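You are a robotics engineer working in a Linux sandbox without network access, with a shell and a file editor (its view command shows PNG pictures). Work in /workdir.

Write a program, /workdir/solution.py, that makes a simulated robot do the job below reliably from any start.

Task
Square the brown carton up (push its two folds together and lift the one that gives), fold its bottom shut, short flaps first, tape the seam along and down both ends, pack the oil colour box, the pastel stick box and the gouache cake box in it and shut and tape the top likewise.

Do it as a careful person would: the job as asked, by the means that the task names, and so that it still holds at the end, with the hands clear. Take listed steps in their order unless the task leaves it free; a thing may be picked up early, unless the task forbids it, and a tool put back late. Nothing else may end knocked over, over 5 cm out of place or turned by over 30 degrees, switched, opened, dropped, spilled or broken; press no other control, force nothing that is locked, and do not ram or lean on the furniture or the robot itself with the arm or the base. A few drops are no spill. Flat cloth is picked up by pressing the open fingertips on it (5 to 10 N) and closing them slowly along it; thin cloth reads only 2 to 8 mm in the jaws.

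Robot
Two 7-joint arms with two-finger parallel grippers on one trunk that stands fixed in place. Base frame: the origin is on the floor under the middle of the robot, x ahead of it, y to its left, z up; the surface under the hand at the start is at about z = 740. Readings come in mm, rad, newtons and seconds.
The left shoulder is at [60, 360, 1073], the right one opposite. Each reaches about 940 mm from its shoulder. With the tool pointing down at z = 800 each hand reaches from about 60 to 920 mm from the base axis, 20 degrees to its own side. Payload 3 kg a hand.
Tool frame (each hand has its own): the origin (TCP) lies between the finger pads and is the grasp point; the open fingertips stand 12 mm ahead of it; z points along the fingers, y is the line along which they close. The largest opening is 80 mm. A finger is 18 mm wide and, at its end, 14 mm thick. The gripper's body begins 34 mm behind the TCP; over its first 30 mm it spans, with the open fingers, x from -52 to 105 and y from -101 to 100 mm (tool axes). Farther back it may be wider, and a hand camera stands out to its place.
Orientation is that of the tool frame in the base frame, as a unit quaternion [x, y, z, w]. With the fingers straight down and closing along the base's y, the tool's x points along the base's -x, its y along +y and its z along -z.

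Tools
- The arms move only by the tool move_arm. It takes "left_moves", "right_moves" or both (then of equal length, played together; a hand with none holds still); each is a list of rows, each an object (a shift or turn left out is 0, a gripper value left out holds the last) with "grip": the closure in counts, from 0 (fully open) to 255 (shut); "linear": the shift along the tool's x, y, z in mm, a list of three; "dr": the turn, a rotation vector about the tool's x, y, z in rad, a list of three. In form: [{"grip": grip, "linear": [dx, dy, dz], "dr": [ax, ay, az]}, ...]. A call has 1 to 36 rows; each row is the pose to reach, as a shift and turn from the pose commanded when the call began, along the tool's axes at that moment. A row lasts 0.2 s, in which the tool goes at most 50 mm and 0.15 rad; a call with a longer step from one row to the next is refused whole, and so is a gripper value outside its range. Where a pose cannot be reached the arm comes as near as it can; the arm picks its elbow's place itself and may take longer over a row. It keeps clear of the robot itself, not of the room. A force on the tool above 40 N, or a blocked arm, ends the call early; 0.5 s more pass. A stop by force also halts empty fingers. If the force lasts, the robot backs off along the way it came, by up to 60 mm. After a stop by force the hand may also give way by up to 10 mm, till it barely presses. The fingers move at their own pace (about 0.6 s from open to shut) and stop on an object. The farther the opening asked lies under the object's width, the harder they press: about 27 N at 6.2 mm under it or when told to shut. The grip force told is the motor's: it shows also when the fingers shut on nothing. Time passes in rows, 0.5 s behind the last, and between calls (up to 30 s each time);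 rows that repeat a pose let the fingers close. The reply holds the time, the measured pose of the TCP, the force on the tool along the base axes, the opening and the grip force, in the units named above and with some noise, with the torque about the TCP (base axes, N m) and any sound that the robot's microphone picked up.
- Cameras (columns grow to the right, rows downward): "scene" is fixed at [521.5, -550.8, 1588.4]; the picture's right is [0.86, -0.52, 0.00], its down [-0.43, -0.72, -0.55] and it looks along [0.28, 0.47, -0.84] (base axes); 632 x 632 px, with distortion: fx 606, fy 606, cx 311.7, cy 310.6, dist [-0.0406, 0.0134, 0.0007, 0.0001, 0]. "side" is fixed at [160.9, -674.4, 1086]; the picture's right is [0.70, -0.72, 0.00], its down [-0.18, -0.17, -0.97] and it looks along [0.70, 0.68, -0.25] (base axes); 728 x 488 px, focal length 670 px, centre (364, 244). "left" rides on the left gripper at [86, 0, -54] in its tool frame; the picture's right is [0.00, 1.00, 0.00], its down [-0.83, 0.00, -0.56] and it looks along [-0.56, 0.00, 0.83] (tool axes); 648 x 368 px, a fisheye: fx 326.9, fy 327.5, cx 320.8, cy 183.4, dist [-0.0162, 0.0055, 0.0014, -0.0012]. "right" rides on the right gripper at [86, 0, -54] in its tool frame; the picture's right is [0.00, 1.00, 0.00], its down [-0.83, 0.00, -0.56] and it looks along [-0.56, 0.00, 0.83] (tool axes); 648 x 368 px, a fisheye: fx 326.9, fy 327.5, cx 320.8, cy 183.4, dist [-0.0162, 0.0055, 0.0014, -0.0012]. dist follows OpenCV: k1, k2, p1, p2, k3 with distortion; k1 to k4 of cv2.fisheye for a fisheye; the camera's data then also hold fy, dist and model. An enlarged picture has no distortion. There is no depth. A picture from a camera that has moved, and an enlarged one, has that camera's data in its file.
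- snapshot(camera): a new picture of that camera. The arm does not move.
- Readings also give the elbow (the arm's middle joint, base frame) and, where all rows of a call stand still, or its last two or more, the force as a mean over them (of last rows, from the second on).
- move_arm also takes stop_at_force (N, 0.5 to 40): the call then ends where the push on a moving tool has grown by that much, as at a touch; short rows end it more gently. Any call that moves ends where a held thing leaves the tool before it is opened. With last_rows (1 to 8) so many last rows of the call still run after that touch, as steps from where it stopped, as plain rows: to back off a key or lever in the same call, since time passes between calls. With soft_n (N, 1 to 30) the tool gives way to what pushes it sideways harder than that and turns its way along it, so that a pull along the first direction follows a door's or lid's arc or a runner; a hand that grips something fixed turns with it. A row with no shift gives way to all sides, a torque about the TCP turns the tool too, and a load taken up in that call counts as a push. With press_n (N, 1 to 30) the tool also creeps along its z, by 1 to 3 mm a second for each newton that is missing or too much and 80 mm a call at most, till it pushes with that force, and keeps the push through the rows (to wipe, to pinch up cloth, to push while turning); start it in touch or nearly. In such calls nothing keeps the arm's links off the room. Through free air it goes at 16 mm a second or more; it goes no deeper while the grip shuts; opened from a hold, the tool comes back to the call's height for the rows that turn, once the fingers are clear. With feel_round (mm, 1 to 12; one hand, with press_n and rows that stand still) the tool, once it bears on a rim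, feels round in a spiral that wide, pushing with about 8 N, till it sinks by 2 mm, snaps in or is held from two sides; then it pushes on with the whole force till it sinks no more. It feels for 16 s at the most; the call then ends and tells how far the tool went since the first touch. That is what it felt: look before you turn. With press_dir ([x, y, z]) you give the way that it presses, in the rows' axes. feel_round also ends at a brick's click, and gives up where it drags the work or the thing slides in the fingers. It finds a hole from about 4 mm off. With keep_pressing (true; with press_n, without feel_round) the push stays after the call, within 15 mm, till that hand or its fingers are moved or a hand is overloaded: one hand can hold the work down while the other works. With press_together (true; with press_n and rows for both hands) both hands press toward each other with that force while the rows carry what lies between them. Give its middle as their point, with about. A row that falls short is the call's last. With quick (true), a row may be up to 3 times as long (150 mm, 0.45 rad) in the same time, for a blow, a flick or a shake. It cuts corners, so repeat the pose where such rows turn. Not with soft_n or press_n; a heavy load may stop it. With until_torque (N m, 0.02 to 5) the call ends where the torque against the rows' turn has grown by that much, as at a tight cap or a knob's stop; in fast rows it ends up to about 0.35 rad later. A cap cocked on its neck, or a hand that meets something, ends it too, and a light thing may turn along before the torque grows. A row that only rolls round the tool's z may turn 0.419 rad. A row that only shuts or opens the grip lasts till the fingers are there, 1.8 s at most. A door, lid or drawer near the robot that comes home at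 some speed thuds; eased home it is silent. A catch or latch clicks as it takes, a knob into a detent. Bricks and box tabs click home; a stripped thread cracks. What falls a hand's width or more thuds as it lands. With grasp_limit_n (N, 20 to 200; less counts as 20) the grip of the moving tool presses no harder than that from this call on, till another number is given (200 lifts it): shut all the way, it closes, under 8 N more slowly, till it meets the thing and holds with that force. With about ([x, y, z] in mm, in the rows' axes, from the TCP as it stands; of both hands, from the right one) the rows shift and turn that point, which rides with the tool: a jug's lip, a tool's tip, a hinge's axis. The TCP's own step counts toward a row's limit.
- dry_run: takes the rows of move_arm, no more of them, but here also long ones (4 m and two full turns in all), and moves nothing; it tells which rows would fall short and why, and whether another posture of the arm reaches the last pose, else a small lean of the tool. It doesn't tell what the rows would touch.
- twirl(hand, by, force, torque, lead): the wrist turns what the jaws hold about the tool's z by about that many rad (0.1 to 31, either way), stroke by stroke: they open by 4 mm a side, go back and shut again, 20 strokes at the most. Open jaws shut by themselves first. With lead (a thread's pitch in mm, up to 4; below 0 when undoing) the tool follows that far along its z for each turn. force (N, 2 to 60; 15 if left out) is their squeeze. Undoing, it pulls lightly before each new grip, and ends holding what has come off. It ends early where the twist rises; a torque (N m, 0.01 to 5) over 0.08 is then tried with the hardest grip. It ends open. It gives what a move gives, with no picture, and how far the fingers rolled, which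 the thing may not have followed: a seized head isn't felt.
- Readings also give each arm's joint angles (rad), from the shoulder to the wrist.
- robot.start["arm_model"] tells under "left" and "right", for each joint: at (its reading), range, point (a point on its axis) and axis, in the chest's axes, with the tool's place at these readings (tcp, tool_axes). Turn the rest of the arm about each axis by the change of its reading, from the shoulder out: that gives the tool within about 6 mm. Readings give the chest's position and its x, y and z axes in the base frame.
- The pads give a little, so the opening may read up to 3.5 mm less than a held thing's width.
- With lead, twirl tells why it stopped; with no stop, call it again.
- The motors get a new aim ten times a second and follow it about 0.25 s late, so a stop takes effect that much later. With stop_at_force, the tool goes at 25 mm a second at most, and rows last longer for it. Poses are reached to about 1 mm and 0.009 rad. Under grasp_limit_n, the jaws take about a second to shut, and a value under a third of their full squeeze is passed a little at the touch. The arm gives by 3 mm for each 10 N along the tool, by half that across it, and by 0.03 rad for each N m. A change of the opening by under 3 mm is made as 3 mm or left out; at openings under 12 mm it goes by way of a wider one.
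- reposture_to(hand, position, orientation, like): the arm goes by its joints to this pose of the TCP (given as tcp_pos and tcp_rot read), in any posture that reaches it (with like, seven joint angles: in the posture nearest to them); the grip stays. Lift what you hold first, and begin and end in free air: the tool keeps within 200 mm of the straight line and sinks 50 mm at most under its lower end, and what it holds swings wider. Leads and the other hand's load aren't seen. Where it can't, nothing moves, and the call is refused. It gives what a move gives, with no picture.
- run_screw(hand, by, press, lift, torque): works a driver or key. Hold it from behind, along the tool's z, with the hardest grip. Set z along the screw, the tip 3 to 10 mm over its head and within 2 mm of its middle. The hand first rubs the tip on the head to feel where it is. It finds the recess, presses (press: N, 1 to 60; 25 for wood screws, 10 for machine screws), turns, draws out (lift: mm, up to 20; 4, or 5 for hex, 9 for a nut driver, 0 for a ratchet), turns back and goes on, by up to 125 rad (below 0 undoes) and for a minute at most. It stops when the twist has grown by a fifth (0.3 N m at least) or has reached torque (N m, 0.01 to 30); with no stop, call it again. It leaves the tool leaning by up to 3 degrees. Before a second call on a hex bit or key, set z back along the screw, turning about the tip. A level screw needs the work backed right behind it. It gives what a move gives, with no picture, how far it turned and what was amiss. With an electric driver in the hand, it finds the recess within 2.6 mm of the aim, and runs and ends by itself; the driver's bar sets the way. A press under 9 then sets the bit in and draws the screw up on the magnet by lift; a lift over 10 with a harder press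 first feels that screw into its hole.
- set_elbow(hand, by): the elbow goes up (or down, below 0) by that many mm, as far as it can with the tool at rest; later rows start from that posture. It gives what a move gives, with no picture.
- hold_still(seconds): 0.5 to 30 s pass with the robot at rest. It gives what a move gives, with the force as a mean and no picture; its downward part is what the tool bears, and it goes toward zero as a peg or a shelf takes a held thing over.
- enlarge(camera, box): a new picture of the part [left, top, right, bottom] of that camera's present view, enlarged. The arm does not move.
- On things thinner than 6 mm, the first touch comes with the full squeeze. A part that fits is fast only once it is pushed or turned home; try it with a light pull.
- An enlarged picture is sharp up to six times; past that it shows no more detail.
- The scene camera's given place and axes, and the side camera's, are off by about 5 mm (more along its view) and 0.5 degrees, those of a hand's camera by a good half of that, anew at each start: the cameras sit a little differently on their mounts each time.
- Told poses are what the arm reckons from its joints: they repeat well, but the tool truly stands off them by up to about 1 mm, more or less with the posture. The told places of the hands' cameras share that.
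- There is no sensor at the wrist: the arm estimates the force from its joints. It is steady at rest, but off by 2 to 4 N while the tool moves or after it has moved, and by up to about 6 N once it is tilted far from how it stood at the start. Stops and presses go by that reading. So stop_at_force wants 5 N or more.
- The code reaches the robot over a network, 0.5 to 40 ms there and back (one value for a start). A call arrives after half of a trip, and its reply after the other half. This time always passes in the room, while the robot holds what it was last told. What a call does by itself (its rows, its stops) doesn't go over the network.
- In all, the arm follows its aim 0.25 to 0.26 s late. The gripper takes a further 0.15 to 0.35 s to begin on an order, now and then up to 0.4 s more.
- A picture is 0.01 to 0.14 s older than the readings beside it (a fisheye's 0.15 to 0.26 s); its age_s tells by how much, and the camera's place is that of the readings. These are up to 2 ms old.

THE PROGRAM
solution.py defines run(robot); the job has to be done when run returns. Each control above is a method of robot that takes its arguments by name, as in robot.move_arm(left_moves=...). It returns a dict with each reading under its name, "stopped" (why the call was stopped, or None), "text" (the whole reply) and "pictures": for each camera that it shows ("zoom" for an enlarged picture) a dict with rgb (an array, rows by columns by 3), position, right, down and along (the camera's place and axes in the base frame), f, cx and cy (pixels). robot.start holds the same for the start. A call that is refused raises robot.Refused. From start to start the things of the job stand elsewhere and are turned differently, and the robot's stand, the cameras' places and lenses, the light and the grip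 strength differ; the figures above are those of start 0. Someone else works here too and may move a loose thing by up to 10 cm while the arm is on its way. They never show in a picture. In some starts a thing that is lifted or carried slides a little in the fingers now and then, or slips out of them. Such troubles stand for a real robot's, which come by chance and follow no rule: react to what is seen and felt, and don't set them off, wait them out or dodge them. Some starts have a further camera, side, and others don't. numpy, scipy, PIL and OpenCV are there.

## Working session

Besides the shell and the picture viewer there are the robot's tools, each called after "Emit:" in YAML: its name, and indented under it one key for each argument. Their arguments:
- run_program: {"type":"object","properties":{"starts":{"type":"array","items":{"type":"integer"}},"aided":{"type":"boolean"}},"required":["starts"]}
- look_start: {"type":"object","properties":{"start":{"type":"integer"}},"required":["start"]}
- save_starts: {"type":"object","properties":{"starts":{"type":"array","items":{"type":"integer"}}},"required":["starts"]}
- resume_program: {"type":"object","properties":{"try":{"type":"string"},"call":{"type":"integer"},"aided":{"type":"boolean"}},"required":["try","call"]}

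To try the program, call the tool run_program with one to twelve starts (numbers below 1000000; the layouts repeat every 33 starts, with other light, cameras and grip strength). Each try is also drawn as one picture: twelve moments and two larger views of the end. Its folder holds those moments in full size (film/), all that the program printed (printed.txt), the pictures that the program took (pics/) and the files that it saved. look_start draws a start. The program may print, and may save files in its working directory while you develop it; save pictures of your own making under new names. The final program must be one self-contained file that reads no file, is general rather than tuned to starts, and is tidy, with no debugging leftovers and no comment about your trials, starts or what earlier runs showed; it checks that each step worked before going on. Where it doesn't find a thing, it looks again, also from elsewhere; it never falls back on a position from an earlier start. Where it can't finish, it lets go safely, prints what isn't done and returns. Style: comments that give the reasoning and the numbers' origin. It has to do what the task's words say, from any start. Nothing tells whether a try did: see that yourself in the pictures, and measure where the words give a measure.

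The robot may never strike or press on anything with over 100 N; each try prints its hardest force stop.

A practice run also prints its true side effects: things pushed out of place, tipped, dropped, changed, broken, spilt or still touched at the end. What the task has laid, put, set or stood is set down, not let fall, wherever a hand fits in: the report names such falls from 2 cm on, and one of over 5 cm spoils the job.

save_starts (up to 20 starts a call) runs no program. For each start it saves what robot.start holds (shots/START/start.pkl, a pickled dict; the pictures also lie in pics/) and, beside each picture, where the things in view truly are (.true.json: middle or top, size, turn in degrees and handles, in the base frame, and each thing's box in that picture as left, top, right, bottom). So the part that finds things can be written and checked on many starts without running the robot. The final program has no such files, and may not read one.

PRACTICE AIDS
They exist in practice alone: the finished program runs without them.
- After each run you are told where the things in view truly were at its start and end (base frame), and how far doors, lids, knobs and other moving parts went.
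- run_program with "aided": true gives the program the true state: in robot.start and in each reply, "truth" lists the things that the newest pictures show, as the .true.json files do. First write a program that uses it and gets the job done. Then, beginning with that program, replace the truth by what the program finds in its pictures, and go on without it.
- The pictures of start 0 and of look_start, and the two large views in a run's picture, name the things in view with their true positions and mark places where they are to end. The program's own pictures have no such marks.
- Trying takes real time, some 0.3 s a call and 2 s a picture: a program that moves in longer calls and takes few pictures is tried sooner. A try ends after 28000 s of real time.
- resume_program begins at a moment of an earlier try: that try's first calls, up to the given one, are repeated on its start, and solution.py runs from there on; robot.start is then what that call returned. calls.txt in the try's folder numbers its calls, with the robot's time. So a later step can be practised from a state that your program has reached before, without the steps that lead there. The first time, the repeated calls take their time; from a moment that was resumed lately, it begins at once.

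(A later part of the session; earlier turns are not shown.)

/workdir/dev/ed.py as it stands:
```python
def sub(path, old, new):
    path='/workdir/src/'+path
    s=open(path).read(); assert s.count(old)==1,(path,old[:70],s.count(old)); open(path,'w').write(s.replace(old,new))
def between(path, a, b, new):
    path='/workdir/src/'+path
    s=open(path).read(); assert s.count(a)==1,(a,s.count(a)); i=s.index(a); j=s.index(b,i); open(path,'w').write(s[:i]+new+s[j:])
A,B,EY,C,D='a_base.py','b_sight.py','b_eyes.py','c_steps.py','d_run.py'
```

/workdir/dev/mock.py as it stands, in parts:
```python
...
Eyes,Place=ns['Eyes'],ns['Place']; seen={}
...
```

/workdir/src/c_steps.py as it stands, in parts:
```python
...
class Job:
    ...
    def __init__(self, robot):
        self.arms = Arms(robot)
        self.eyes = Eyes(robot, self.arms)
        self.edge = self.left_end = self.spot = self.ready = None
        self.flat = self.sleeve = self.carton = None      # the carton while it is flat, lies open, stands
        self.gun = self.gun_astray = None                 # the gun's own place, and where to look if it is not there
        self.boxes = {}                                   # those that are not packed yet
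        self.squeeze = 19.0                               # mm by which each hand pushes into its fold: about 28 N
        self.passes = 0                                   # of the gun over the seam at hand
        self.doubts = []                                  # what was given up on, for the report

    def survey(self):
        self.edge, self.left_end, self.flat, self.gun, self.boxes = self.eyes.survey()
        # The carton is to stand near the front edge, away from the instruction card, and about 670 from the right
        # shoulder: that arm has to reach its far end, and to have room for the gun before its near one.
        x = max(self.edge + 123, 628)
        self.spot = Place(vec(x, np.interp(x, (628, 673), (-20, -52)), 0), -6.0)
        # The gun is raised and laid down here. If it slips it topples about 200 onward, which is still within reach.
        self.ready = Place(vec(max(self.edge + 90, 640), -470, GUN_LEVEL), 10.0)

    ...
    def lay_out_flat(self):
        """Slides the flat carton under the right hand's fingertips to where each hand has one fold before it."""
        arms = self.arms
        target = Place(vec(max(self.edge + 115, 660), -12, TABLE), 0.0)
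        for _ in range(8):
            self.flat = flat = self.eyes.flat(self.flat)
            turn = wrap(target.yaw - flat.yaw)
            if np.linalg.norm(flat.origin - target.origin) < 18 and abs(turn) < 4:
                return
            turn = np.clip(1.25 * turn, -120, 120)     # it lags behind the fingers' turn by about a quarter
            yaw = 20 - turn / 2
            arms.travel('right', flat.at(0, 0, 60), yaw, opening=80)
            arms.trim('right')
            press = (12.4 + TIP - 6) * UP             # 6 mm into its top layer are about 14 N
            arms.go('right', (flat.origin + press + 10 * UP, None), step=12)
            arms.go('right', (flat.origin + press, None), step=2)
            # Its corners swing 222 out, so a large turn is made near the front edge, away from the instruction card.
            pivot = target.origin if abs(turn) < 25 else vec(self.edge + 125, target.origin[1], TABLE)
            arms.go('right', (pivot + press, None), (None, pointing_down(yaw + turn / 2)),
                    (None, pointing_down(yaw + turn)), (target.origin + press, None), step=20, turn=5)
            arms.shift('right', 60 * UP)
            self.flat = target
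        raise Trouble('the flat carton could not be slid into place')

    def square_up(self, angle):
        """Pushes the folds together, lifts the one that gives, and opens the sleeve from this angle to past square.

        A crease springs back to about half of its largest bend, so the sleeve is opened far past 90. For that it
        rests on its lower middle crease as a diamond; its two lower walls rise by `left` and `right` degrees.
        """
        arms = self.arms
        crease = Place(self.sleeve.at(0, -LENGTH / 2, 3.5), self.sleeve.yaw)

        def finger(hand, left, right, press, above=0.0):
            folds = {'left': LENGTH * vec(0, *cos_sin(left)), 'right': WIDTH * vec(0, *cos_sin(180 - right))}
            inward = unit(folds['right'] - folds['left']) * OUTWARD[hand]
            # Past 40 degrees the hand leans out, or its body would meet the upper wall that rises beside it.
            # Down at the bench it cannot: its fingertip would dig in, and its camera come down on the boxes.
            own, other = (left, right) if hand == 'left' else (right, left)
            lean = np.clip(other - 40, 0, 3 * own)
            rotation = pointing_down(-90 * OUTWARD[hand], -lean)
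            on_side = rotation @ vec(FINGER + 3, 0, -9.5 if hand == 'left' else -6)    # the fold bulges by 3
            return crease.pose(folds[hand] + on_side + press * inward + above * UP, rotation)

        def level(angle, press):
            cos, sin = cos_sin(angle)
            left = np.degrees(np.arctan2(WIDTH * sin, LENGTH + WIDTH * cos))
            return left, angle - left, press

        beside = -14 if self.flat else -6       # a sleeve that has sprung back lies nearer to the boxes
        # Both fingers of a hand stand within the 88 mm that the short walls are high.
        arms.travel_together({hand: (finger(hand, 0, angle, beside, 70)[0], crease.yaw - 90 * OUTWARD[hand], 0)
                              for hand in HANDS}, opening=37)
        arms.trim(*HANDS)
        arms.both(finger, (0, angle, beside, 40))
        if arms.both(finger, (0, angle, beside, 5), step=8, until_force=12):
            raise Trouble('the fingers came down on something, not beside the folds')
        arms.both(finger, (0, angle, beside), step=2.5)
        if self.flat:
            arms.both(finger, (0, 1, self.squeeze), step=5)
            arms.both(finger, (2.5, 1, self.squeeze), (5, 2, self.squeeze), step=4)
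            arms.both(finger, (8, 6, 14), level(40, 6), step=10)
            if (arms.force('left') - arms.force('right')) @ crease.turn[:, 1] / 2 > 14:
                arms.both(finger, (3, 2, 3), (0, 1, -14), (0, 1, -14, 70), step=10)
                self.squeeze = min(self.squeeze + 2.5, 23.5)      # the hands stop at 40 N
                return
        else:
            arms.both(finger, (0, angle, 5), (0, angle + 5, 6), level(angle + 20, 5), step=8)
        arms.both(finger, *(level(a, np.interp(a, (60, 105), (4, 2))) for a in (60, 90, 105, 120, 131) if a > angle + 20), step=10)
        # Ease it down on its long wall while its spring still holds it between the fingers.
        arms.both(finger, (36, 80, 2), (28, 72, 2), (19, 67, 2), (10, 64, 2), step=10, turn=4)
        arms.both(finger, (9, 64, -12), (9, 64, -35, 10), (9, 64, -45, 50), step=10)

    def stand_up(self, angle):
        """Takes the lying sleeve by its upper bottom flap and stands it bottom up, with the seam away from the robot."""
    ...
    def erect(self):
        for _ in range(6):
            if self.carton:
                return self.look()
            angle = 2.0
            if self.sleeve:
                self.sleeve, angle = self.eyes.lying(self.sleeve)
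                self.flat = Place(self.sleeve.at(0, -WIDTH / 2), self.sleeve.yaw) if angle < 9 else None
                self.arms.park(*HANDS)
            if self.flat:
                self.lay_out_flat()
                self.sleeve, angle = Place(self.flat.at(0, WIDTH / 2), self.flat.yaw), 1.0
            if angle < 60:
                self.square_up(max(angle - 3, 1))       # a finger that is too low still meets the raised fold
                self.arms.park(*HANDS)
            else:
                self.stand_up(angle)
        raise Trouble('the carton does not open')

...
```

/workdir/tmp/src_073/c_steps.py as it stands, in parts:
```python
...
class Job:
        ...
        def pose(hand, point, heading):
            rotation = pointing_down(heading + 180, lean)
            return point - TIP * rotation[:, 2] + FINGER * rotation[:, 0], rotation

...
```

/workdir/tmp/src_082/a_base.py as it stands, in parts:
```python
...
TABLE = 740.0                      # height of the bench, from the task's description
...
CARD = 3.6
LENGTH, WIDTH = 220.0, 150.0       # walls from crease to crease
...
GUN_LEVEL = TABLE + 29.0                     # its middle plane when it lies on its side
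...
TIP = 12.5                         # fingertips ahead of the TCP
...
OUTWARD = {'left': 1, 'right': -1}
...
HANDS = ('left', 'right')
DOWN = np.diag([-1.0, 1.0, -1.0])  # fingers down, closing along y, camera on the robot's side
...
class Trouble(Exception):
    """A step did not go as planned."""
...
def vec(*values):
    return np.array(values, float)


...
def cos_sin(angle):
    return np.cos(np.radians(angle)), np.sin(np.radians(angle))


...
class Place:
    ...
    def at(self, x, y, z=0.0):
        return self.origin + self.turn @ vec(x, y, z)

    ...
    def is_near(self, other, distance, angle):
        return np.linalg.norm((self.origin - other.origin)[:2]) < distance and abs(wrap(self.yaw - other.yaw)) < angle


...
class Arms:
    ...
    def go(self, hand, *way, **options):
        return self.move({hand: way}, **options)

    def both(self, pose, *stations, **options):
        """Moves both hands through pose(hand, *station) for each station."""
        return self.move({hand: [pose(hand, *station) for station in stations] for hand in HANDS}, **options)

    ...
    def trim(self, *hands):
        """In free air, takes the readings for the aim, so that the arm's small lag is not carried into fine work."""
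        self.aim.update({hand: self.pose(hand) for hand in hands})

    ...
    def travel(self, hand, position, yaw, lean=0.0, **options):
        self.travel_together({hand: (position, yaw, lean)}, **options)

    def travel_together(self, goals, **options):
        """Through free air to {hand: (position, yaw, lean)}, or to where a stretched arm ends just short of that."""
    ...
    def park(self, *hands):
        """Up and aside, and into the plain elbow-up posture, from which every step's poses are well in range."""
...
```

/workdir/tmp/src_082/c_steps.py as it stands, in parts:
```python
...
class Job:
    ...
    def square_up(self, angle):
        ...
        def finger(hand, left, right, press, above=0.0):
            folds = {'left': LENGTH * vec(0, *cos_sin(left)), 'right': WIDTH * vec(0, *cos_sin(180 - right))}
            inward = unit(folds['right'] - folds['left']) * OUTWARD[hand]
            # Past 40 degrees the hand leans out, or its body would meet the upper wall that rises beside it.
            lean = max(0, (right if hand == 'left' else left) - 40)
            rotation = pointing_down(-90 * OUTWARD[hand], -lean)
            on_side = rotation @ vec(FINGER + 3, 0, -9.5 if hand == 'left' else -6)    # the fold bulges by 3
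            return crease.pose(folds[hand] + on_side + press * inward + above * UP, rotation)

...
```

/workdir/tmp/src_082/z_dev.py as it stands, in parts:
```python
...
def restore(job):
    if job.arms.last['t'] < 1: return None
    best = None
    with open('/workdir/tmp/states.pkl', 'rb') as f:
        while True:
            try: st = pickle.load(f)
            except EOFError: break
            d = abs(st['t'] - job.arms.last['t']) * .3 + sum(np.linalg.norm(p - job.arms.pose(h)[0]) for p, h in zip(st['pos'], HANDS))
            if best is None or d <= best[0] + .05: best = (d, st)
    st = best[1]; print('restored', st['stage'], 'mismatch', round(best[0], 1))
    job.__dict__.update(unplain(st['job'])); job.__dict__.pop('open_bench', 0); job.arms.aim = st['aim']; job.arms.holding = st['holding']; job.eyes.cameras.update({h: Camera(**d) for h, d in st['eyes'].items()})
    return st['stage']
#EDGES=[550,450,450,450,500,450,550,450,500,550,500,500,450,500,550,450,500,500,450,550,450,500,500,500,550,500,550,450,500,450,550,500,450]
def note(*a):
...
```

```bash
cd /workdir; python3 - <<'E'
exec(open('/workdir/dev/ed.py').read())
sub(C,"""        self.edge = self.left_end = self.spot = self.ready = None
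""","""        self.edge = self.left_end = self.spot = self.laid = self.ready = None
""")
sub(C,"""        # The gun is raised and laid down here.""","""        self.laid = Place(vec(max(self.edge + 115, 660), -12, TABLE), 0.0)       # flat, with one fold before each hand
        # The gun is raised and laid down here.""")
sub(C,"""        \"\"\"Slides the flat carton under the right hand's fingertips to where each hand has one fold before it.\"\"\"
        arms = self.arms
        target = Place(vec(max(self.edge + 115, 660), -12, TABLE), 0.0)
""","""        \"\"\"Slides and turns the flat carton into place under the right hand's fingertips.\"\"\"
        arms, target = self.arms, self.laid
""")
sub(C,"""    def square_up(self, angle):
""","""    def press_flat(self, angle, goal):
        \"\"\"A half open sleeve is too limp to be lifted by its folds: presses it flat again and slides it to the goal.\"\"\"
        def on_top(wall, angle, above):
            cos, sin = cos_sin(angle)
            return wall.pose(vec(0, 40 - WIDTH * cos, WIDTH * sin + 2 * CARD + TIP + above), DOWN)

        arms, sleeve = self.arms, self.sleeve
        arms.travel('right', on_top(sleeve, angle, 50)[0], sleeve.yaw, opening=80)
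        arms.trim('right')
        arms.go('right', *(on_top(sleeve, a, -2) for a in np.linspace(angle, 6, 8)), step=10)
        arms.go('right', on_top(sleeve, 2, -5), step=2)
        arms.go('right', on_top(goal, 2, -5), on_top(goal, 15, 0), on_top(goal, 30, 0), on_top(goal, 30, 60), step=15, turn=5)
        self.sleeve = goal

    def square_up(self, angle):
""")
sub(C,"""            # Down at the bench it cannot: its fingertip would dig in, and its camera come down on the boxes.
            own, other = (left, right) if hand == 'left' else (right, left)
            lean = np.clip(other - 40, 0, 3 * own)
""","""            lean = max(0, (right if hand == 'left' else left) - 40)
""")
between(C,"""        beside = -14 if self.flat else -6""","""        if self.flat:
            arms.both(finger, (0, 1, self.squeeze)""","""        # Both fingers of a hand stand within the 88 mm that the short walls are high.
        arms.travel_together({hand: (finger(hand, 0, angle, -14, 70)[0], crease.yaw - 90 * OUTWARD[hand], 0)
                              for hand in HANDS}, opening=37)
        arms.trim(*HANDS)
        arms.both(finger, (0, angle, -14, 40))
        if arms.both(finger, (0, angle, -14, 5), step=8, until_force=12):
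            raise Trouble('the fingers came down on something, not beside the folds')
        arms.both(finger, (0, angle, -14), step=2.5)
""")
sub(C,"""            arms.both(finger, (0, angle, 5), (0, angle + 5, 6), level(angle + 20, 5), step=8)
        arms.both(finger, *(level(a, np.interp(a, (60, 105), (4, 2))) for a in (60, 90, 105, 120, 131) if a > angle + 20), step=10)
""","""            arms.both(finger, (0, angle, 5), (0, 40, 6), level(45, 6), step=6)
        arms.both(finger, *(level(a, np.interp(a, (60, 105), (4, 2))) for a in (60, 90, 105, 120, 131)), step=10)
""")
between(C,"""            if angle < 60:
                self.square_up""","""        raise Trouble('the carton does not open')""","""            goal = Place(self.laid.at(0, WIDTH / 2), self.laid.yaw)
            if angle > 60:
                self.stand_up(angle)
                continue
            if angle > 32 or not self.sleeve.is_near(goal, 24, 8):
                self.press_flat(angle, goal)
            else:
                self.square_up(max(angle - 2, 1))       # a finger that is too low still meets the raised fold
            self.arms.park(*HANDS)
""")
sub(C,"""        for _ in range(6):
            if self.carton:""","""        for _ in range(9):
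            if self.carton:""")
E
sed -n '/def erect/,/does not open/p' src/c_steps.py; dev/m && python3 dev/mock.py 063_start18 2>&1 | tail -3;  dev/m erect
```

```text
    def erect(self):
        for _ in range(9):
            if self.carton:
                return self.look()
            angle = 2.0
            if self.sleeve:
                self.sleeve, angle = self.eyes.lying(self.sleeve)
                self.flat = Place(self.sleeve.at(0, -WIDTH / 2), self.sleeve.yaw) if angle < 9 else None
                self.arms.park(*HANDS)
            if self.flat:
                self.lay_out_flat()
                self.sleeve, angle = Place(self.flat.at(0, WIDTH / 2), self.flat.yaw), 1.0
            goal = Place(self.laid.at(0, WIDTH / 2), self.laid.yaw)
            if angle > 60:
                self.stand_up(angle)
                continue
            if angle > 32 or not self.sleeve.is_near(goal, 24, 8):
                self.press_flat(angle, goal)
            else:
                self.square_up(max(angle - 2, 1))       # a finger that is too low still meets the raised fold
            self.arms.park(*HANDS)
        raise Trouble('the carton does not open')
The carton is packed, shut and taped.

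mock ended t 839 calls 457
```

Emit:
resume_program:
  try: "083_start404"
  call: 83
  aided: true

```text
start 404: the program crashed; ended at 135 s after 8 calls; force stops 0; side effects: none; picture: runs/086_start404/film.png
truly, at the start (base frame, mm): brown carton middle [712.0, -82.0, 742.0], turned -97.0 degrees; oil colour box middle [571.0, 147.0, 755.0], turned -160.0 degrees; brown carton inside top [670.0, -77.0, 818.0], turned -97.0 degrees; pastel stick box middle [812.0, 109.0, 753.0], turned -66.0 degrees; gouache cake box middle [739.0, 258.0, 751.0], turned 153.0 degrees; brown carton back bottom flap middle [607.0, -220.0, 751.0], turned to 0.0 degrees (shut 90.0, open 0.0); brown carton right bottom flap middle [606.0, -255.0, 744.0], turned to -0.0 degrees (shut 90.0, open 0.0); brown carton back wall middle [693.0, -231.0, 751.0], turned to 178.0 degrees (shut 90.0, open 0.0); brown carton right wall middle [688.0, -266.0, 744.0], turned to 2.0 degrees (shut 90.0, open 0.0); brown carton left bottom flap middle [635.0, -37.0, 748.0], turned to 0.0 degrees (shut 90.0, open 0.0); brown carton back top flap middle [778.0, -242.0, 751.0], turned to 0.0 degrees (shut 90.0, open 0.0); brown carton front bottom flap middle [627.0, -71.0, 742.0], turned to 0.0 degrees (shut 90.0, open 0.0); red tape gun middle [704.0, -416.0, 769.0], turned 10.0 degrees; brown carton left wall middle [717.0, -47.0, 748.0], turned to 2.0 degrees (shut 90.0, open 0.0); brown carton front top flap middle [798.0, -93.0, 742.0], turned to 0.0 degrees (shut 90.0, open 0.0); brown carton left top flap middle [798.0, -58.0, 748.0], turned to 0.0 degrees (shut 90.0, open 0.0)
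truly, at the end (base frame, mm): brown carton middle [658.0, 86.0, 742.0], turned -90.0 degrees; oil colour box middle [585.0, 255.0, 755.0], turned 180.0 degrees; brown carton inside top [616.0, 86.0, 819.0], turned -90.0 degrees; pastel stick box middle [705.0, 355.0, 753.0], turned 0.0 degrees; gouache cake box middle [729.0, 256.0, 751.0], turned 180.0 degrees; brown carton left bottom flap middle [576.0, 150.0, 803.0], turned to 0.0 degrees (shut 90.0, open 0.0); red tape gun middle [704.0, -416.0, 769.0], turned 10.0 degrees; brown carton left wall middle [658.0, 150.0, 803.0], turned to 50.3 degrees (shut 90.0, open 0.0); brown carton right bottom flap middle [575.0, -73.0, 800.0], turned to 0.0 degrees (shut 90.0, open 0.0); brown carton back bottom flap middle [571.0, -9.0, 861.0], turned to 0.0 degrees (shut 90.0, open 0.0); brown carton left top flap middle [741.0, 149.0, 803.0], turned to 0.0 degrees (shut 90.0, open 0.0)
truly, parts that move: brown carton back bottom flap turns from 90 (shut) to 0 (open) degrees: 0 at the start, 0 to 0 on the way, 0 at the end; brown carton right bottom flap turns from 90 (shut) to 0 (open) degrees: -0 at the start, -0 to -0 on the way, 0 at the end; brown carton back wall turns from 90 (shut) to 0 (open) degrees: 178 at the start, 129.7 to 178 on the way, 129.7 at the end; brown carton right wall turns from 90 (shut) to 0 (open) degrees: 2 at the start, 2 to 50.3 on the way, 50.3 at the end; brown carton left bottom flap turns from 90 (shut) to 0 (open) degrees: 0 at the start, 0 to 0 on the way, 0 at the end; brown carton back top flap turns from 90 (shut) to 0 (open) degrees: 0 at the start, 0 to 0 on the way, 0 at the end; brown carton front bottom flap turns from 90 (shut) to 0 (open) degrees: 0 at the start, 0 to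 0 on the way, -0 at the end; brown carton left wall turns from 90 (shut) to 0 (open) degrees: 2 at the start, 2 to 50.3 on the way, 50.3 at the end
restored square_up mismatch 0.7
Traceback (most recent call last):
  File "solution.py", line 1977, in run
    with suppress(Stop): _run(robot)
                         ~~~~^^^^^^^
  File "solution.py", line 1838, in run
    step()
    ~~~~^^
  File "solution.py", line 1951, in f
    try: out = f0(self, *a, **k)
               ~~^^^^^^^^^^^^^^^
  File "solution.py", line 1279, in erect
    goal = Place(self.laid.at(0, WIDTH / 2), self.laid.yaw)
                 ^^^^^^^^^^^^
AttributeError: 'NoneType' object has no attribute 'at'
```

```bash
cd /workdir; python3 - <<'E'
exec(open('/workdir/dev/ed.py').read())
sub('z_dev.py',"    return st['stage']\n","    job.laid = Place(vec(max(job.edge + 115, 660), -12, TABLE), 0.0); job.ready = Place(vec(max(job.edge + 90, 640), -470, GUN_LEVEL), 10.0)\n    return st['stage']\n")
E
dev/m erect
```

```text
(no output)
```

Emit:
resume_program:
  try: "083_start404"
  call: 83
  aided: true

```text
start 404: the program ran to its end; ended at 235 s after 58 calls; force stops 0; side effects: none; picture: runs/087_start404/film.png
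truly, at the start (base frame, mm): brown carton middle [712.0, -82.0, 742.0], turned -97.0 degrees; oil colour box middle [571.0, 147.0, 755.0], turned -160.0 degrees; brown carton inside top [670.0, -77.0, 818.0], turned -97.0 degrees; pastel stick box middle [812.0, 109.0, 753.0], turned -66.0 degrees; gouache cake box middle [739.0, 258.0, 751.0], turned 153.0 degrees; brown carton back bottom flap middle [607.0, -220.0, 751.0], turned to 0.0 degrees (shut 90.0, open 0.0); brown carton right bottom flap middle [606.0, -255.0, 744.0], turned to -0.0 degrees (shut 90.0, open 0.0); brown carton back wall middle [693.0, -231.0, 751.0], turned to 178.0 degrees (shut 90.0, open 0.0); brown carton right wall middle [688.0, -266.0, 744.0], turned to 2.0 degrees (shut 90.0, open 0.0); brown carton left bottom flap middle [635.0, -37.0, 748.0], turned to 0.0 degrees (shut 90.0, open 0.0); brown carton back top flap middle [778.0, -242.0, 751.0], turned to 0.0 degrees (shut 90.0, open 0.0); brown carton front bottom flap middle [627.0, -71.0, 742.0], turned to 0.0 degrees (shut 90.0, open 0.0); red tape gun middle [704.0, -416.0, 769.0], turned 10.0 degrees; brown carton left wall middle [717.0, -47.0, 748.0], turned to 2.0 degrees (shut 90.0, open 0.0); brown carton front top flap middle [798.0, -93.0, 742.0], turned to 0.0 degrees (shut 90.0, open 0.0); brown carton left top flap middle [798.0, -58.0, 748.0], turned to 0.0 degrees (shut 90.0, open 0.0)
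truly, at the end (base frame, mm): brown carton middle [631.0, 38.0, 864.0], turned -171.0 degrees; oil colour box middle [585.0, 255.0, 755.0], turned 180.0 degrees; brown carton inside top [643.0, -38.0, 906.0], turned -171.0 degrees; pastel stick box middle [705.0, 355.0, 753.0], turned 0.0 degrees; gouache cake box middle [729.0, 256.0, 751.0], turned 180.0 degrees; brown carton back bottom flap middle [614.0, -115.0, 950.0], turned to -0.1 degrees (shut 90.0, open 0.0); brown carton front bottom flap middle [631.0, 38.0, 950.0], turned to 0.0 degrees (shut 90.0, open 0.0); brown carton right bottom flap middle [512.0, -55.0, 946.0], turned to 0.0 degrees (shut 90.0, open 0.0); brown carton left bottom flap middle [733.0, -22.0, 946.0], turned to 0.0 degrees (shut 90.0, open 0.0); brown carton back wall middle [614.0, -115.0, 864.0], turned to 105.5 degrees (shut 90.0, open 0.0); brown carton right wall middle [512.0, -55.0, 864.0], turned to 74.5 degrees (shut 90.0, open 0.0); brown carton left wall middle [733.0, -22.0, 864.0], turned to 74.5 degrees (shut 90.0, open 0.0); brown carton back top flap middle [614.0, -115.0, 778.0], turned to -0.0 degrees (shut 90.0, open 0.0); brown carton front top flap middle [631.0, 38.0, 778.0], turned to 0.2 degrees (shut 90.0, open 0.0); brown carton right top flap middle [512.0, -55.0, 782.0], turned to 0.0 degrees (shut 90.0, open 0.0); brown carton left top flap middle [733.0, -22.0, 782.0], turned to 0.0 degrees (shut 90.0, open 0.0)
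truly, parts that move: brown carton back bottom flap turns from 90 (shut) to 0 (open) degrees: 0 at the start, -1.9 to 1.2 on the way, -0.1 at the end; brown carton right bottom flap turns from 90 (shut) to 0 (open) degrees: -0 at the start, -0 to -0 on the way, 0 at the end; brown carton back wall turns from 90 (shut) to 0 (open) degrees: 178 at the start, 46.6 to 178 on the way, 105.5 at the end; brown carton right wall turns from 90 (shut) to 0 (open) degrees: 2 at the start, 2 to 133.4 on the way, 74.5 at the end; brown carton left bottom flap turns from 90 (shut) to 0 (open) degrees: 0 at the start, 0 to 0 on the way, 0 at the end; brown carton back top flap turns from 90 (shut) to 0 (open) degrees: 0 at the start, 0 to 0.1 on the way, -0 at the end; brown carton front bottom flap turns from 90 (shut) to 0 (open) degrees: 0 at the start, 0 to 0 on the way, 0 at the end; brown carton left wall turns from 90 (shut) to 0 (open) degrees: 2 at the start, 2 to 133.4 on the way, 74.5 at the end
restored square_up mismatch 0.7
```

```bash
cd /workdir; grep -E "square_up:|lying\[|press_flat|flat\[" runs/087_start404/log.txt | head -26 | sed 's/  */ /g; s/\[ /[/g; s/ b [-0 ]* t [-0 nan]*//; s/o3[67].[0-9]g[0-9]m[0-9]*//g' | cut -c1-190
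```

```text
 # 1 lying[2] [654.3 85.9 -0.1 49.8] ERR [-3.7 -0.1 -0.1]
137.5 press_flat:1186 R[654.1 30. 923.5]F[1.5 1. 1.9]o79.5g0m63 C[658 86 742] y-90.0 t0 phi50
142.1 press_flat:1188 R[654.3 -22.6 773.6]F[0.6 0.3 3.2]o79.5g0m53 C[658 89 742] y-90.0 t0 phi5
144.0 press_flat:1189 R[654.5 -23.2 764.7]F[-3.6 -2.8 12.3]o79.6g0m52 C[658 89 742] y-90.0 t0 phi2
146.9 press_flat:1190 R[660.2 -27.3 894.9]F[0.8 0.4 1.3]o79.5g0m65 C[664 67 742] y-90.0 t0 phi18
 # 2 lying[2] [662.6 66.3 -0.2 19. ] ERR [-1.4 -0.7 -0.2]
166.0 square_up:1217 L[662.7 202.3 820.9]F[0.4 -0.3 -1. ] R[662.5 -213.1 864.7]F[1.4 0.9 1.3] C[664 67 742] y-90.0 t0 phi18
167.5 square_up:1220 L[662.7 202.3 791.9]F[-1.3 -0.5 -0.7] R[661.7 -212.8 835.1]F[0.3 0.3 1.9] C[664 67 742] y-90.0 t0 phi18
169.4 square_up:1221 L[663.1 201.6 756.8]F[0.4 -0.1 -0.7] R[661.8 -213. 799.7]F[0.1 1.1 1. ] C[664 67 742] y-90.0 t0 phi18
170.4 square_up:1223 L[663.4 201.4 752.8]F[-1.1 -0.4 2.8] R[661.4 -212.7 794.7]F[1.1 1.3 2. ] C[664 67 742] y-90.0 t0 phi18
176.1 square_up:1233 L[664. 173.2 822. ]F[-0.4 3.9 1.5] R[662.4 -186.3 818.3]F[-0.9 -4.9 5. ] C[664 59 776] y-90.0 t18 phi48
181.0 square_up:1234 L[662.8 130. 891.2]F[0.5 0.4 -1.3] R[662.6 -58.9 898.1]F[-0.3 -0.3 1.7] C[663 34 815] y-90.0 t42 phi133
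184.5 square_up:1236 L[663.2 185.9 786.8]F[1.1 -1.9 -0.6] R[663. -119.9 883.2]F[-1.3 0.4 0.7] C[664 65 742] y-90.0 t0 phi74
187.1 square_up:1237 L[663.2 230.4 816.7]F[1.1 -0.9 -0.8] R[662.6 -163.6 949.3]F[0.8 1.6 1.3] C[664 65 742] y-90.0 t0 phi74
 # 3 lying[2] [660. 64.9 -0.2 73.7] ERR [-4. -0.1 -0.2]
```

```bash
cd /workdir; mkdir -p tmp/src_087 && cp src/*.py tmp/src_087/; dev/m && G=42 E=550 python3 dev/mock.py 063_start18 2>&1 | tail -4
```

```text
The carton is packed, shut and taped.
('left', 'put_in', 1785, 'f') 701
('right', 'crease_short_flap', 1324, 'f') 701
mock ended t 859 calls 462
```

Emit:
run_program:
  starts: [429,435,438,443,448,453,455,459,430,434,452,456]
  aided: true

```text
start 429: the program ran to its end; ended at 1272 s after 735 calls; force stops 0; side effects: none; picture: runs/088_start429/film.png
truly, at the start (base frame, mm): oil colour box middle [642.0, 235.0, 755.0], turned -177.0 degrees; brown carton inside top [683.0, -85.0, 818.0], turned -90.0 degrees; pastel stick box middle [711.0, 65.0, 753.0], turned 12.0 degrees; gouache cake box middle [904.0, 115.0, 751.0], turned 130.0 degrees; brown carton back bottom flap middle [639.0, -235.0, 751.0], turned to 0.0 degrees (shut 90.0, open 0.0); brown carton front bottom flap middle [639.0, -85.0, 742.0], turned to 0.0 degrees (shut 90.0, open 0.0); brown carton right bottom flap middle [643.0, -270.0, 744.0], turned to -0.0 degrees (shut 90.0, open 0.0); brown carton left bottom flap middle [643.0, -50.0, 748.0], turned to 0.0 degrees (shut 90.0, open 0.0); brown carton back wall middle [725.0, -235.0, 751.0], turned to 178.0 degrees (shut 90.0, open 0.0); brown carton right wall middle [725.0, -270.0, 744.0], turned to 2.0 degrees (shut 90.0, open 0.0); brown carton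 left wall middle [725.0, -50.0, 748.0], turned to 2.0 degrees (shut 90.0, open 0.0); brown carton back top flap middle [811.0, -235.0, 751.0], turned to 0.0 degrees (shut 90.0, open 0.0); brown carton right top flap middle [807.0, -270.0, 744.0], turned to -0.0 degrees (shut 90.0, open 0.0); brown carton left top flap middle [807.0, -50.0, 748.0], turned to 0.0 degrees (shut 90.0, open 0.0); brown carton front top flap middle [811.0, -85.0, 742.0], turned to 0.0 degrees (shut 90.0, open 0.0)
truly, at the end (base frame, mm): brown carton middle [684.0, 25.0, 790.0], turned -6.0 degrees; oil colour box middle [676.0, -53.0, 758.0], turned 84.0 degrees; brown carton inside top [676.0, -51.0, 748.0], turned -6.0 degrees; pastel stick box middle [676.0, -53.0, 786.0], turned -96.0 degrees; gouache cake box middle [676.0, -50.0, 810.0], turned -96.0 degrees; brown carton back top flap middle [674.0, -90.0, 838.0], turned to 90.3 degrees (shut 90.0, open 0.0); brown carton back wall middle [669.0, -128.0, 790.0], turned to 90.7 degrees (shut 90.0, open 0.0); red tape gun middle [751.0, -462.0, 769.0], turned 8.0 degrees; brown carton left top flap middle [604.0, -43.0, 834.0], turned to 90.0 degrees (shut 90.0, open 0.0)
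truly, parts that move: brown carton back bottom flap turns from 90 (shut) to 0 (open) degrees: 0 at the start, -1.9 to 90.3 on the way, 90 at the end; brown carton front bottom flap turns from 90 (shut) to 0 (open) degrees: 0 at the start, -5.3 to 90.3 on the way, 90 at the end; brown carton right bottom flap turns from 90 (shut) to 0 (open) degrees: -0 at the start, -0 to 122.1 on the way, 89.7 at the end; brown carton left bottom flap turns from 90 (shut) to 0 (open) degrees: 0 at the start, 0 to 115.9 on the way, 89.7 at the end; brown carton back wall turns from 90 (shut) to 0 (open) degrees: 178 at the start, 47.2 to 178 on the way, 90.7 at the end; brown carton right wall turns from 90 (shut) to 0 (open) degrees: 2 at the start, 2 to 132.8 on the way, 89.3 at the end; brown carton left wall turns from 90 (shut) to 0 (open) degrees: 2 at the start, 2 to 132.8 on the way, 89.3 at the end; brown carton back top flap turns from 90 (shut) to 0 (open) degrees: 0 at the start, -52.1 to 90.3 on the way, 90.3 at the end
The carton is packed, shut and taped.

start 435: the program ran to its end; ended at 869 s after 484 calls; force stops 0; side effects: none; picture: runs/088_start435/film.png
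truly, at the start (base frame, mm): oil colour box middle [607.0, -18.0, 755.0], turned 79.0 degrees; brown carton inside top [715.0, -243.0, 818.0], turned -109.0 degrees; pastel stick box middle [733.0, -43.0, 753.0], turned -80.0 degrees; gouache cake box middle [719.0, 120.0, 751.0], turned 103.0 degrees; brown carton back bottom flap middle [625.0, -371.0, 751.0], turned to 0.0 degrees (shut 90.0, open 0.0); brown carton right bottom flap middle [617.0, -405.0, 744.0], turned to -0.0 degrees (shut 90.0, open 0.0); brown carton back wall middle [706.0, -399.0, 751.0], turned to 178.0 degrees (shut 90.0, open 0.0); brown carton front bottom flap middle [673.0, -229.0, 742.0], turned to 0.0 degrees (shut 90.0, open 0.0); brown carton right wall middle [695.0, -432.0, 744.0], turned to 2.0 degrees (shut 90.0, open 0.0); brown carton left bottom flap middle [688.0, -197.0, 748.0], turned to 0.0 degrees (shut 90.0, open 0.0); brown carton left wall middle [766.0, -223.0, 748.0], turned to 2.0 degrees (shut 90.0, open 0.0); brown carton back top flap middle [788.0, -426.0, 751.0], turned to 0.0 degrees (shut 90.0, open 0.0); brown carton right top flap middle [773.0, -458.0, 744.0], turned to -0.0 degrees (shut 90.0, open 0.0)
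truly, at the end (base frame, mm): brown carton middle [682.0, 26.0, 790.0], turned -6.0 degrees; oil colour box middle [675.0, -51.0, 758.0], turned 85.0 degrees; brown carton inside top [674.0, -51.0, 748.0], turned -6.0 degrees; pastel stick box middle [675.0, -52.0, 786.0], turned -95.0 degrees; gouache cake box middle [675.0, -51.0, 810.0], turned -95.0 degrees; brown carton back top flap middle [673.0, -90.0, 838.0], turned to 90.3 degrees (shut 90.0, open 0.0); brown carton back wall middle [669.0, -128.0, 790.0], turned to 90.9 degrees (shut 90.0, open 0.0); brown carton left top flap middle [602.0, -43.0, 834.0], turned to 90.0 degrees (shut 90.0, open 0.0)
truly, parts that move: brown carton back bottom flap turns from 90 (shut) to 0 (open) degrees: 0 at the start, -2 to 90.3 on the way, 90 at the end; brown carton right bottom flap turns from 90 (shut) to 0 (open) degrees: -0 at the start, -0 to 115.9 on the way, 89.7 at the end; brown carton back wall turns from 90 (shut) to 0 (open) degrees: 178 at the start, 47.3 to 178 on the way, 90.9 at the end; brown carton front bottom flap turns from 90 (shut) to 0 (open) degrees: 0 at the start, -3.1 to 90.3 on the way, 90 at the end; brown carton right wall turns from 90 (shut) to 0 (open) degrees: 2 at the start, 2 to 132.7 on the way, 89.1 at the end; brown carton left bottom flap turns from 90 (shut) to 0 (open) degrees: 0 at the start, 0 to 121.7 on the way, 89.7 at the end; brown carton left wall turns from 90 (shut) to 0 (open) degrees: 2 at the start, 2 to 132.7 on the way, 89.1 at the end; brown carton back top flap turns from 90 (shut) to 0 (open) degrees: 0 at the start, -52.7 to 90.3 on the way, 90.3 at the end
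The carton is packed, shut and taped.

start 438: the program ran to its end; ended at 1201 s after 683 calls; force stops 0; side effects: none; picture: runs/088_start438/film.png
truly, at the start (base frame, mm): brown carton middle [647.0, -77.0, 742.0], turned -79.0 degrees; oil colour box middle [620.0, 182.0, 755.0], turned -82.0 degrees; brown carton inside top [606.0, -85.0, 818.0], turned -79.0 degrees; pastel stick box middle [747.0, 116.0, 753.0], turned 11.0 degrees; gouache cake box middle [897.0, 79.0, 751.0], turned -66.0 degrees; brown carton back wall middle [677.0, -224.0, 751.0], turned to 178.0 degrees (shut 90.0, open 0.0); brown carton back bottom flap middle [592.0, -241.0, 751.0], turned to 0.0 degrees (shut 90.0, open 0.0); brown carton right wall middle [684.0, -258.0, 744.0], turned to 2.0 degrees (shut 90.0, open 0.0); brown carton right bottom flap middle [603.0, -274.0, 744.0], turned to -0.0 degrees (shut 90.0, open 0.0); brown carton back top flap middle [762.0, -207.0, 751.0], turned to 0.0 degrees (shut 90.0, open 0.0); brown carton right top flap middle [765.0, -242.0, 744.0], turned to -0.0 degrees (shut 90.0, open 0.0); brown carton front bottom flap middle [563.0, -94.0, 742.0], turned to 0.0 degrees (shut 90.0, open 0.0); brown carton left wall middle [640.0, -42.0, 748.0], turned to 2.0 degrees (shut 90.0, open 0.0); brown carton left bottom flap middle [560.0, -58.0, 748.0], turned to 0.0 degrees (shut 90.0, open 0.0); brown carton front top flap middle [732.0, -60.0, 742.0], turned to 0.0 degrees (shut 90.0, open 0.0); brown carton left top flap middle [721.0, -26.0, 748.0], turned to 0.0 degrees (shut 90.0, open 0.0)
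truly, at the end (base frame, mm): brown carton middle [684.0, 25.0, 790.0], turned -6.0 degrees; oil colour box middle [679.0, -51.0, 758.0], turned -96.0 degrees; brown carton inside top [675.0, -51.0, 748.0], turned -6.0 degrees; pastel stick box middle [678.0, -53.0, 786.0], turned -96.0 degrees; gouache cake box middle [678.0, -51.0, 810.0], turned -96.0 degrees; brown carton back top flap middle [674.0, -90.0, 838.0], turned to 90.2 degrees (shut 90.0, open 0.0); brown carton back wall middle [670.0, -128.0, 790.0], turned to 91.6 degrees (shut 90.0, open 0.0); brown carton left top flap middle [604.0, -43.0, 834.0], turned to 90.0 degrees (shut 90.0, open 0.0); red tape gun middle [751.0, -512.0, 769.0], turned 9.0 degrees
truly, parts that move: brown carton back wall turns from 90 (shut) to 0 (open) degrees: 178 at the start, 46.6 to 178 on the way, 91.6 at the end; brown carton back bottom flap turns from 90 (shut) to 0 (open) degrees: 0 at the start, -2 to 90.3 on the way, 90 at the end; brown carton right wall turns from 90 (shut) to 0 (open) degrees: 2 at the start, 2 to 133.4 on the way, 88.4 at the end; brown carton right bottom flap turns from 90 (shut) to 0 (open) degrees: -0 at the start, -0 to 120.8 on the way, 89.7 at the end; brown carton back top flap turns from 90 (shut) to 0 (open) degrees: 0 at the start, -52.5 to 90.3 on the way, 90.2 at the end; brown carton right top flap turns from 90 (shut) to 0 (open) degrees: -0 at the start, -0 to 114.9 on the way, 90 at the end; brown carton front bottom flap turns from 90 (shut) to 0 (open) degrees: 0 at the start, -4.3 to 90.3 on the way, 90 at the end; brown carton left wall turns from 90 (shut) to 0 (open) degrees: 2 at the start, 2 to 133.4 on the way, 88.4 at the end
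The carton is packed, shut and taped.

start 443: the program ran to its end; ended at 1205 s after 699 calls; force stops 0; side effects: none; picture: runs/088_start443/film.png
truly, at the start (base frame, mm): brown carton middle [712.0, -216.0, 742.0], turned -86.0 degrees; oil colour box middle [726.0, 108.0, 755.0], turned -153.0 degrees; brown carton inside top [670.0, -219.0, 818.0], turned -86.0 degrees; pastel stick box middle [736.0, -27.0, 753.0], turned -96.0 degrees; gouache cake box middle [878.0, -162.0, 751.0], turned 97.0 degrees; brown carton back bottom flap middle [637.0, -372.0, 751.0], turned to 0.0 degrees (shut 90.0, open 0.0); brown carton right bottom flap middle [644.0, -407.0, 744.0], turned to -0.0 degrees (shut 90.0, open 0.0); brown carton back wall middle [723.0, -365.0, 751.0], turned to 178.0 degrees (shut 90.0, open 0.0); brown carton left bottom flap middle [628.0, -187.0, 748.0], turned to 0.0 degrees (shut 90.0, open 0.0); brown carton right wall middle [726.0, -401.0, 744.0], turned to 2.0 degrees (shut 90.0, open 0.0); brown carton left wall middle [710.0, -181.0, 748.0], turned to 2.0 degrees (shut 90.0, open 0.0); brown carton front bottom flap middle [626.0, -222.0, 742.0], turned to 0.0 degrees (shut 90.0, open 0.0); brown carton left top flap middle [792.0, -175.0, 748.0], turned to 0.0 degrees (shut 90.0, open 0.0); brown carton right top flap middle [808.0, -395.0, 744.0], turned to -0.0 degrees (shut 90.0, open 0.0); red tape gun middle [754.0, -616.0, 769.0], turned 10.0 degrees; brown carton back top flap middle [809.0, -359.0, 751.0], turned to 0.0 degrees (shut 90.0, open 0.0)
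truly, at the end (base frame, mm): brown carton middle [681.0, 24.0, 790.0], turned -6.0 degrees; oil colour box middle [674.0, -54.0, 758.0], turned 84.0 degrees; brown carton inside top [673.0, -52.0, 748.0], turned -6.0 degrees; pastel stick box middle [675.0, -53.0, 786.0], turned 84.0 degrees; gouache cake box middle [675.0, -53.0, 810.0], turned 84.0 degrees; brown carton back top flap middle [673.0, -91.0, 838.0], turned to 90.3 degrees (shut 90.0, open 0.0); brown carton back wall middle [669.0, -129.0, 790.0], turned to 91.5 degrees (shut 90.0, open 0.0); brown carton left top flap middle [602.0, -44.0, 834.0], turned to 90.0 degrees (shut 90.0, open 0.0)
truly, parts that move: brown carton back bottom flap turns from 90 (shut) to 0 (open) degrees: 0 at the start, -1.9 to 90.3 on the way, 90 at the end; brown carton right bottom flap turns from 90 (shut) to 0 (open) degrees: -0 at the start, -0 to 120.6 on the way, 89.7 at the end; brown carton back wall turns from 90 (shut) to 0 (open) degrees: 178 at the start, 47.3 to 178 on the way, 91.5 at the end; brown carton left bottom flap turns from 90 (shut) to 0 (open) degrees: 0 at the start, 0 to 118.3 on the way, 89.7 at the end; brown carton right wall turns from 90 (shut) to 0 (open) degrees: 2 at the start, 2 to 132.7 on the way, 88.5 at the end; brown carton left wall turns from 90 (shut) to 0 (open) degrees: 2 at the start, 2 to 132.7 on the way, 88.5 at the end; brown carton front bottom flap turns from 90 (shut) to 0 (open) degrees: 0 at the start, -8.2 to 90.3 on the way, 90 at the end; brown carton left top flap turns from 90 (shut) to 0 (open) degrees: 0 at the start, 0 to 114.6 on the way, 90 at the end
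The carton is packed, shut and taped.

start 448: the program ran to its end; ended at 1536 s after 875 calls; force stops 6, the hardest at 49 N; side effects: none; picture: runs/088_start448/film.png
truly, at the start (base frame, mm): brown carton middle [647.0, -56.0, 742.0], turned -85.0 degrees; oil colour box middle [631.0, 221.0, 755.0], turned 144.0 degrees; brown carton inside top [605.0, -59.0, 818.0], turned -85.0 degrees; pastel stick box middle [826.0, 142.0, 753.0], turned 179.0 degrees; gouache cake box middle [799.0, 238.0, 751.0], turned 25.0 degrees; brown carton back bottom flap middle [573.0, -212.0, 751.0], turned to 0.0 degrees (shut 90.0, open 0.0); brown carton right bottom flap middle [580.0, -247.0, 744.0], turned to -0.0 degrees (shut 90.0, open 0.0); brown carton back wall middle [659.0, -205.0, 751.0], turned to 178.0 degrees (shut 90.0, open 0.0); brown carton right wall middle [662.0, -241.0, 744.0], turned to 2.0 degrees (shut 90.0, open 0.0); brown carton front bottom flap middle [561.0, -63.0, 742.0], turned to 0.0 degrees (shut 90.0, open 0.0); brown carton left bottom flap middle [562.0, -28.0, 748.0], turned to 0.0 degrees (shut 90.0, open 0.0); brown carton back top flap middle [745.0, -199.0, 751.0], turned to 0.0 degrees (shut 90.0, open 0.0); brown carton right top flap middle [744.0, -234.0, 744.0], turned to -0.0 degrees (shut 90.0, open 0.0); brown carton left wall middle [644.0, -21.0, 748.0], turned to 2.0 degrees (shut 90.0, open 0.0); brown carton front top flap middle [733.0, -49.0, 742.0], turned to 0.0 degrees (shut 90.0, open 0.0); brown carton left top flap middle [727.0, -14.0, 748.0], turned to 0.0 degrees (shut 90.0, open 0.0)
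truly, at the end (base frame, mm): brown carton middle [686.0, 23.0, 790.0], turned -6.0 degrees; oil colour box middle [678.0, -53.0, 758.0], turned 85.0 degrees; brown carton inside top [678.0, -53.0, 748.0], turned -6.0 degrees; pastel stick box middle [682.0, -51.0, 786.0], turned 85.0 degrees; gouache cake box middle [683.0, -52.0, 810.0], turned -95.0 degrees; brown carton back top flap middle [673.0, -91.0, 838.0], turned to 90.2 degrees (shut 90.0, open 0.0); brown carton back wall middle [669.0, -129.0, 790.0], turned to 89.9 degrees (shut 90.0, open 0.0); red tape gun middle [749.0, -462.0, 769.0], turned 8.0 degrees; brown carton left top flap middle [605.0, -45.0, 834.0], turned to 90.0 degrees (shut 90.0, open 0.0)
truly, parts that move: brown carton back bottom flap turns from 90 (shut) to 0 (open) degrees: 0 at the start, -1.9 to 90.3 on the way, 90 at the end; brown carton right bottom flap turns from 90 (shut) to 0 (open) degrees: -0 at the start, -0 to 118 on the way, 89.7 at the end; brown carton back wall turns from 90 (shut) to 0 (open) degrees: 178 at the start, 47 to 178 on the way, 89.9 at the end; brown carton right wall turns from 90 (shut) to 0 (open) degrees: 2 at the start, 2 to 133 on the way, 90.1 at the end; brown carton front bottom flap turns from 90 (shut) to 0 (open) degrees: 0 at the start, -2.8 to 90.3 on the way, 90 at the end; brown carton left bottom flap turns from 90 (shut) to 0 (open) degrees: 0 at the start, 0 to 116.2 on the way, 89.7 at the end; brown carton back top flap turns from 90 (shut) to 0 (open) degrees: 0 at the start, -52.1 to 90.3 on the way, 90.2 at the end; brown carton right top flap turns from 90 (shut) to 0 (open) degrees: -0 at the start, -0 to 117.1 on the way, 90 at the end
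While shutting and taping its top: stopped in row 15 (left hand): the force on the tool passed its limit at 46 N (the readings are from after the stop); the commanded pose is now the measured one
While shutting and taping its top: stopped in row 14 (left hand): the force on the tool passed its limit at 45 N (the readings are from after the stop); the commanded pose is now the measured one
While shutting and taping its top: stopped in row 15 (left hand): the force on the tool passed its limit at 49 N (the readings are from after the stop); the commanded pose is now the measured one
While shutting and taping its top: stopped in row 15 (left hand): the force on the tool passed its limit at 44 N (the readings are from after the stop); the commanded pose is now the measured one
While shutting and taping its top: stopped in row 14 (left hand): the force on the tool passed its limit at 47 N (the readings are from after the stop); the commanded pose is now the measured one
While shutting and taping its top: stopped in row 14 (left hand): the force on the tool passed its limit at 44 N (the readings are from after the stop); the commanded pose is now the measured one
The carton is packed, shut and taped.

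start 453: the program ran to its end; ended at 938 s after 542 calls; force stops 0; side effects: none; picture: runs/088_start453/film.png
truly, at the start (base frame, mm): brown carton middle [725.0, -235.0, 742.0], turned -90.0 degrees; oil colour box middle [628.0, 60.0, 755.0], turned -39.0 degrees; brown carton inside top [683.0, -235.0, 818.0], turned -90.0 degrees; pastel stick box middle [605.0, -68.0, 753.0], turned -94.0 degrees; gouache cake box middle [826.0, 48.0, 751.0], turned 85.0 degrees; brown carton back bottom flap middle [639.0, -385.0, 751.0], turned to 0.0 degrees (shut 90.0, open 0.0); brown carton front bottom flap middle [639.0, -235.0, 742.0], turned to 0.0 degrees (shut 90.0, open 0.0); brown carton right bottom flap middle [643.0, -420.0, 744.0], turned to -0.0 degrees (shut 90.0, open 0.0); brown carton left bottom flap middle [643.0, -200.0, 748.0], turned to 0.0 degrees (shut 90.0, open 0.0); brown carton back wall middle [725.0, -385.0, 751.0], turned to 178.0 degrees (shut 90.0, open 0.0); brown carton right wall middle [725.0, -420.0, 744.0], turned to 2.0 degrees (shut 90.0, open 0.0); brown carton left wall middle [725.0, -200.0, 748.0], turned to 2.0 degrees (shut 90.0, open 0.0); brown carton back top flap middle [811.0, -385.0, 751.0], turned to 0.0 degrees (shut 90.0, open 0.0); brown carton right top flap middle [807.0, -420.0, 744.0], turned to -0.0 degrees (shut 90.0, open 0.0); brown carton front top flap middle [811.0, -235.0, 742.0], turned to 0.0 degrees (shut 90.0, open 0.0); brown carton left top flap middle [807.0, -200.0, 748.0], turned to 0.0 degrees (shut 90.0, open 0.0)
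truly, at the end (base frame, mm): brown carton middle [678.0, 27.0, 790.0], turned -6.0 degrees; oil colour box middle [675.0, -50.0, 758.0], turned 85.0 degrees; brown carton inside top [671.0, -50.0, 748.0], turned -6.0 degrees; pastel stick box middle [674.0, -50.0, 786.0], turned -96.0 degrees; gouache cake box middle [675.0, -48.0, 810.0], turned -95.0 degrees; brown carton back top flap middle [670.0, -89.0, 838.0], turned to 90.3 degrees (shut 90.0, open 0.0); brown carton back wall middle [666.0, -127.0, 790.0], turned to 91.2 degrees (shut 90.0, open 0.0); brown carton left top flap middle [599.0, -42.0, 834.0], turned to 90.0 degrees (shut 90.0, open 0.0)
truly, parts that move: brown carton back bottom flap turns from 90 (shut) to 0 (open) degrees: 0 at the start, -1.9 to 90.3 on the way, 90 at the end; brown carton front bottom flap turns from 90 (shut) to 0 (open) degrees: 0 at the start, -4.6 to 90.3 on the way, 90 at the end; brown carton right bottom flap turns from 90 (shut) to 0 (open) degrees: -0 at the start, -0 to 118.3 on the way, 89.7 at the end; brown carton left bottom flap turns from 90 (shut) to 0 (open) degrees: 0 at the start, 0 to 113.9 on the way, 89.7 at the end; brown carton back wall turns from 90 (shut) to 0 (open) degrees: 178 at the start, 46.9 to 178 on the way, 91.2 at the end; brown carton right wall turns from 90 (shut) to 0 (open) degrees: 2 at the start, 2 to 133.1 on the way, 88.8 at the end; brown carton left wall turns from 90 (shut) to 0 (open) degrees: 2 at the start, 2 to 133.1 on the way, 88.8 at the end; brown carton back top flap turns from 90 (shut) to 0 (open) degrees: 0 at the start, -52.8 to 90.3 on the way, 90.3 at the end
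The carton is packed, shut and taped.

start 455: the program ran to its end; ended at 938 s after 549 calls; force stops 0; side effects: none; picture: runs/088_start455/film.png
truly, at the start (base frame, mm): brown carton middle [690.0, -196.0, 742.0], turned -55.0 degrees; oil colour box middle [640.0, 28.0, 755.0], turned -66.0 degrees; brown carton inside top [656.0, -220.0, 818.0], turned -55.0 degrees; pastel stick box middle [794.0, -25.0, 753.0], turned 179.0 degrees; gouache cake box middle [848.0, 99.0, 751.0], turned 65.0 degrees; brown carton front bottom flap middle [619.0, -245.0, 742.0], turned to 0.0 degrees (shut 90.0, open 0.0); brown carton left bottom flap middle [602.0, -214.0, 748.0], turned to 0.0 degrees (shut 90.0, open 0.0); brown carton back bottom flap middle [704.0, -368.0, 751.0], turned to 0.0 degrees (shut 90.0, open 0.0); brown carton right bottom flap middle [728.0, -395.0, 744.0], turned to -0.0 degrees (shut 90.0, open 0.0); brown carton left wall middle [670.0, -167.0, 748.0], turned to 2.0 degrees (shut 90.0, open 0.0); brown carton back wall middle [775.0, -319.0, 751.0], turned to 178.0 degrees (shut 90.0, open 0.0); red tape gun middle [754.0, -566.0, 769.0], turned 10.0 degrees
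truly, at the end (base frame, mm): brown carton middle [676.0, 25.0, 790.0], turned -6.0 degrees; oil colour box middle [669.0, -52.0, 758.0], turned 84.0 degrees; brown carton inside top [668.0, -51.0, 748.0], turned -6.0 degrees; pastel stick box middle [669.0, -54.0, 786.0], turned -96.0 degrees; gouache cake box middle [669.0, -53.0, 810.0], turned -96.0 degrees; brown carton back top flap middle [667.0, -90.0, 838.0], turned to 90.3 degrees (shut 90.0, open 0.0); brown carton back wall middle [663.0, -128.0, 790.0], turned to 91.2 degrees (shut 90.0, open 0.0); brown carton left top flap middle [596.0, -43.0, 834.0], turned to 90.0 degrees (shut 90.0, open 0.0)
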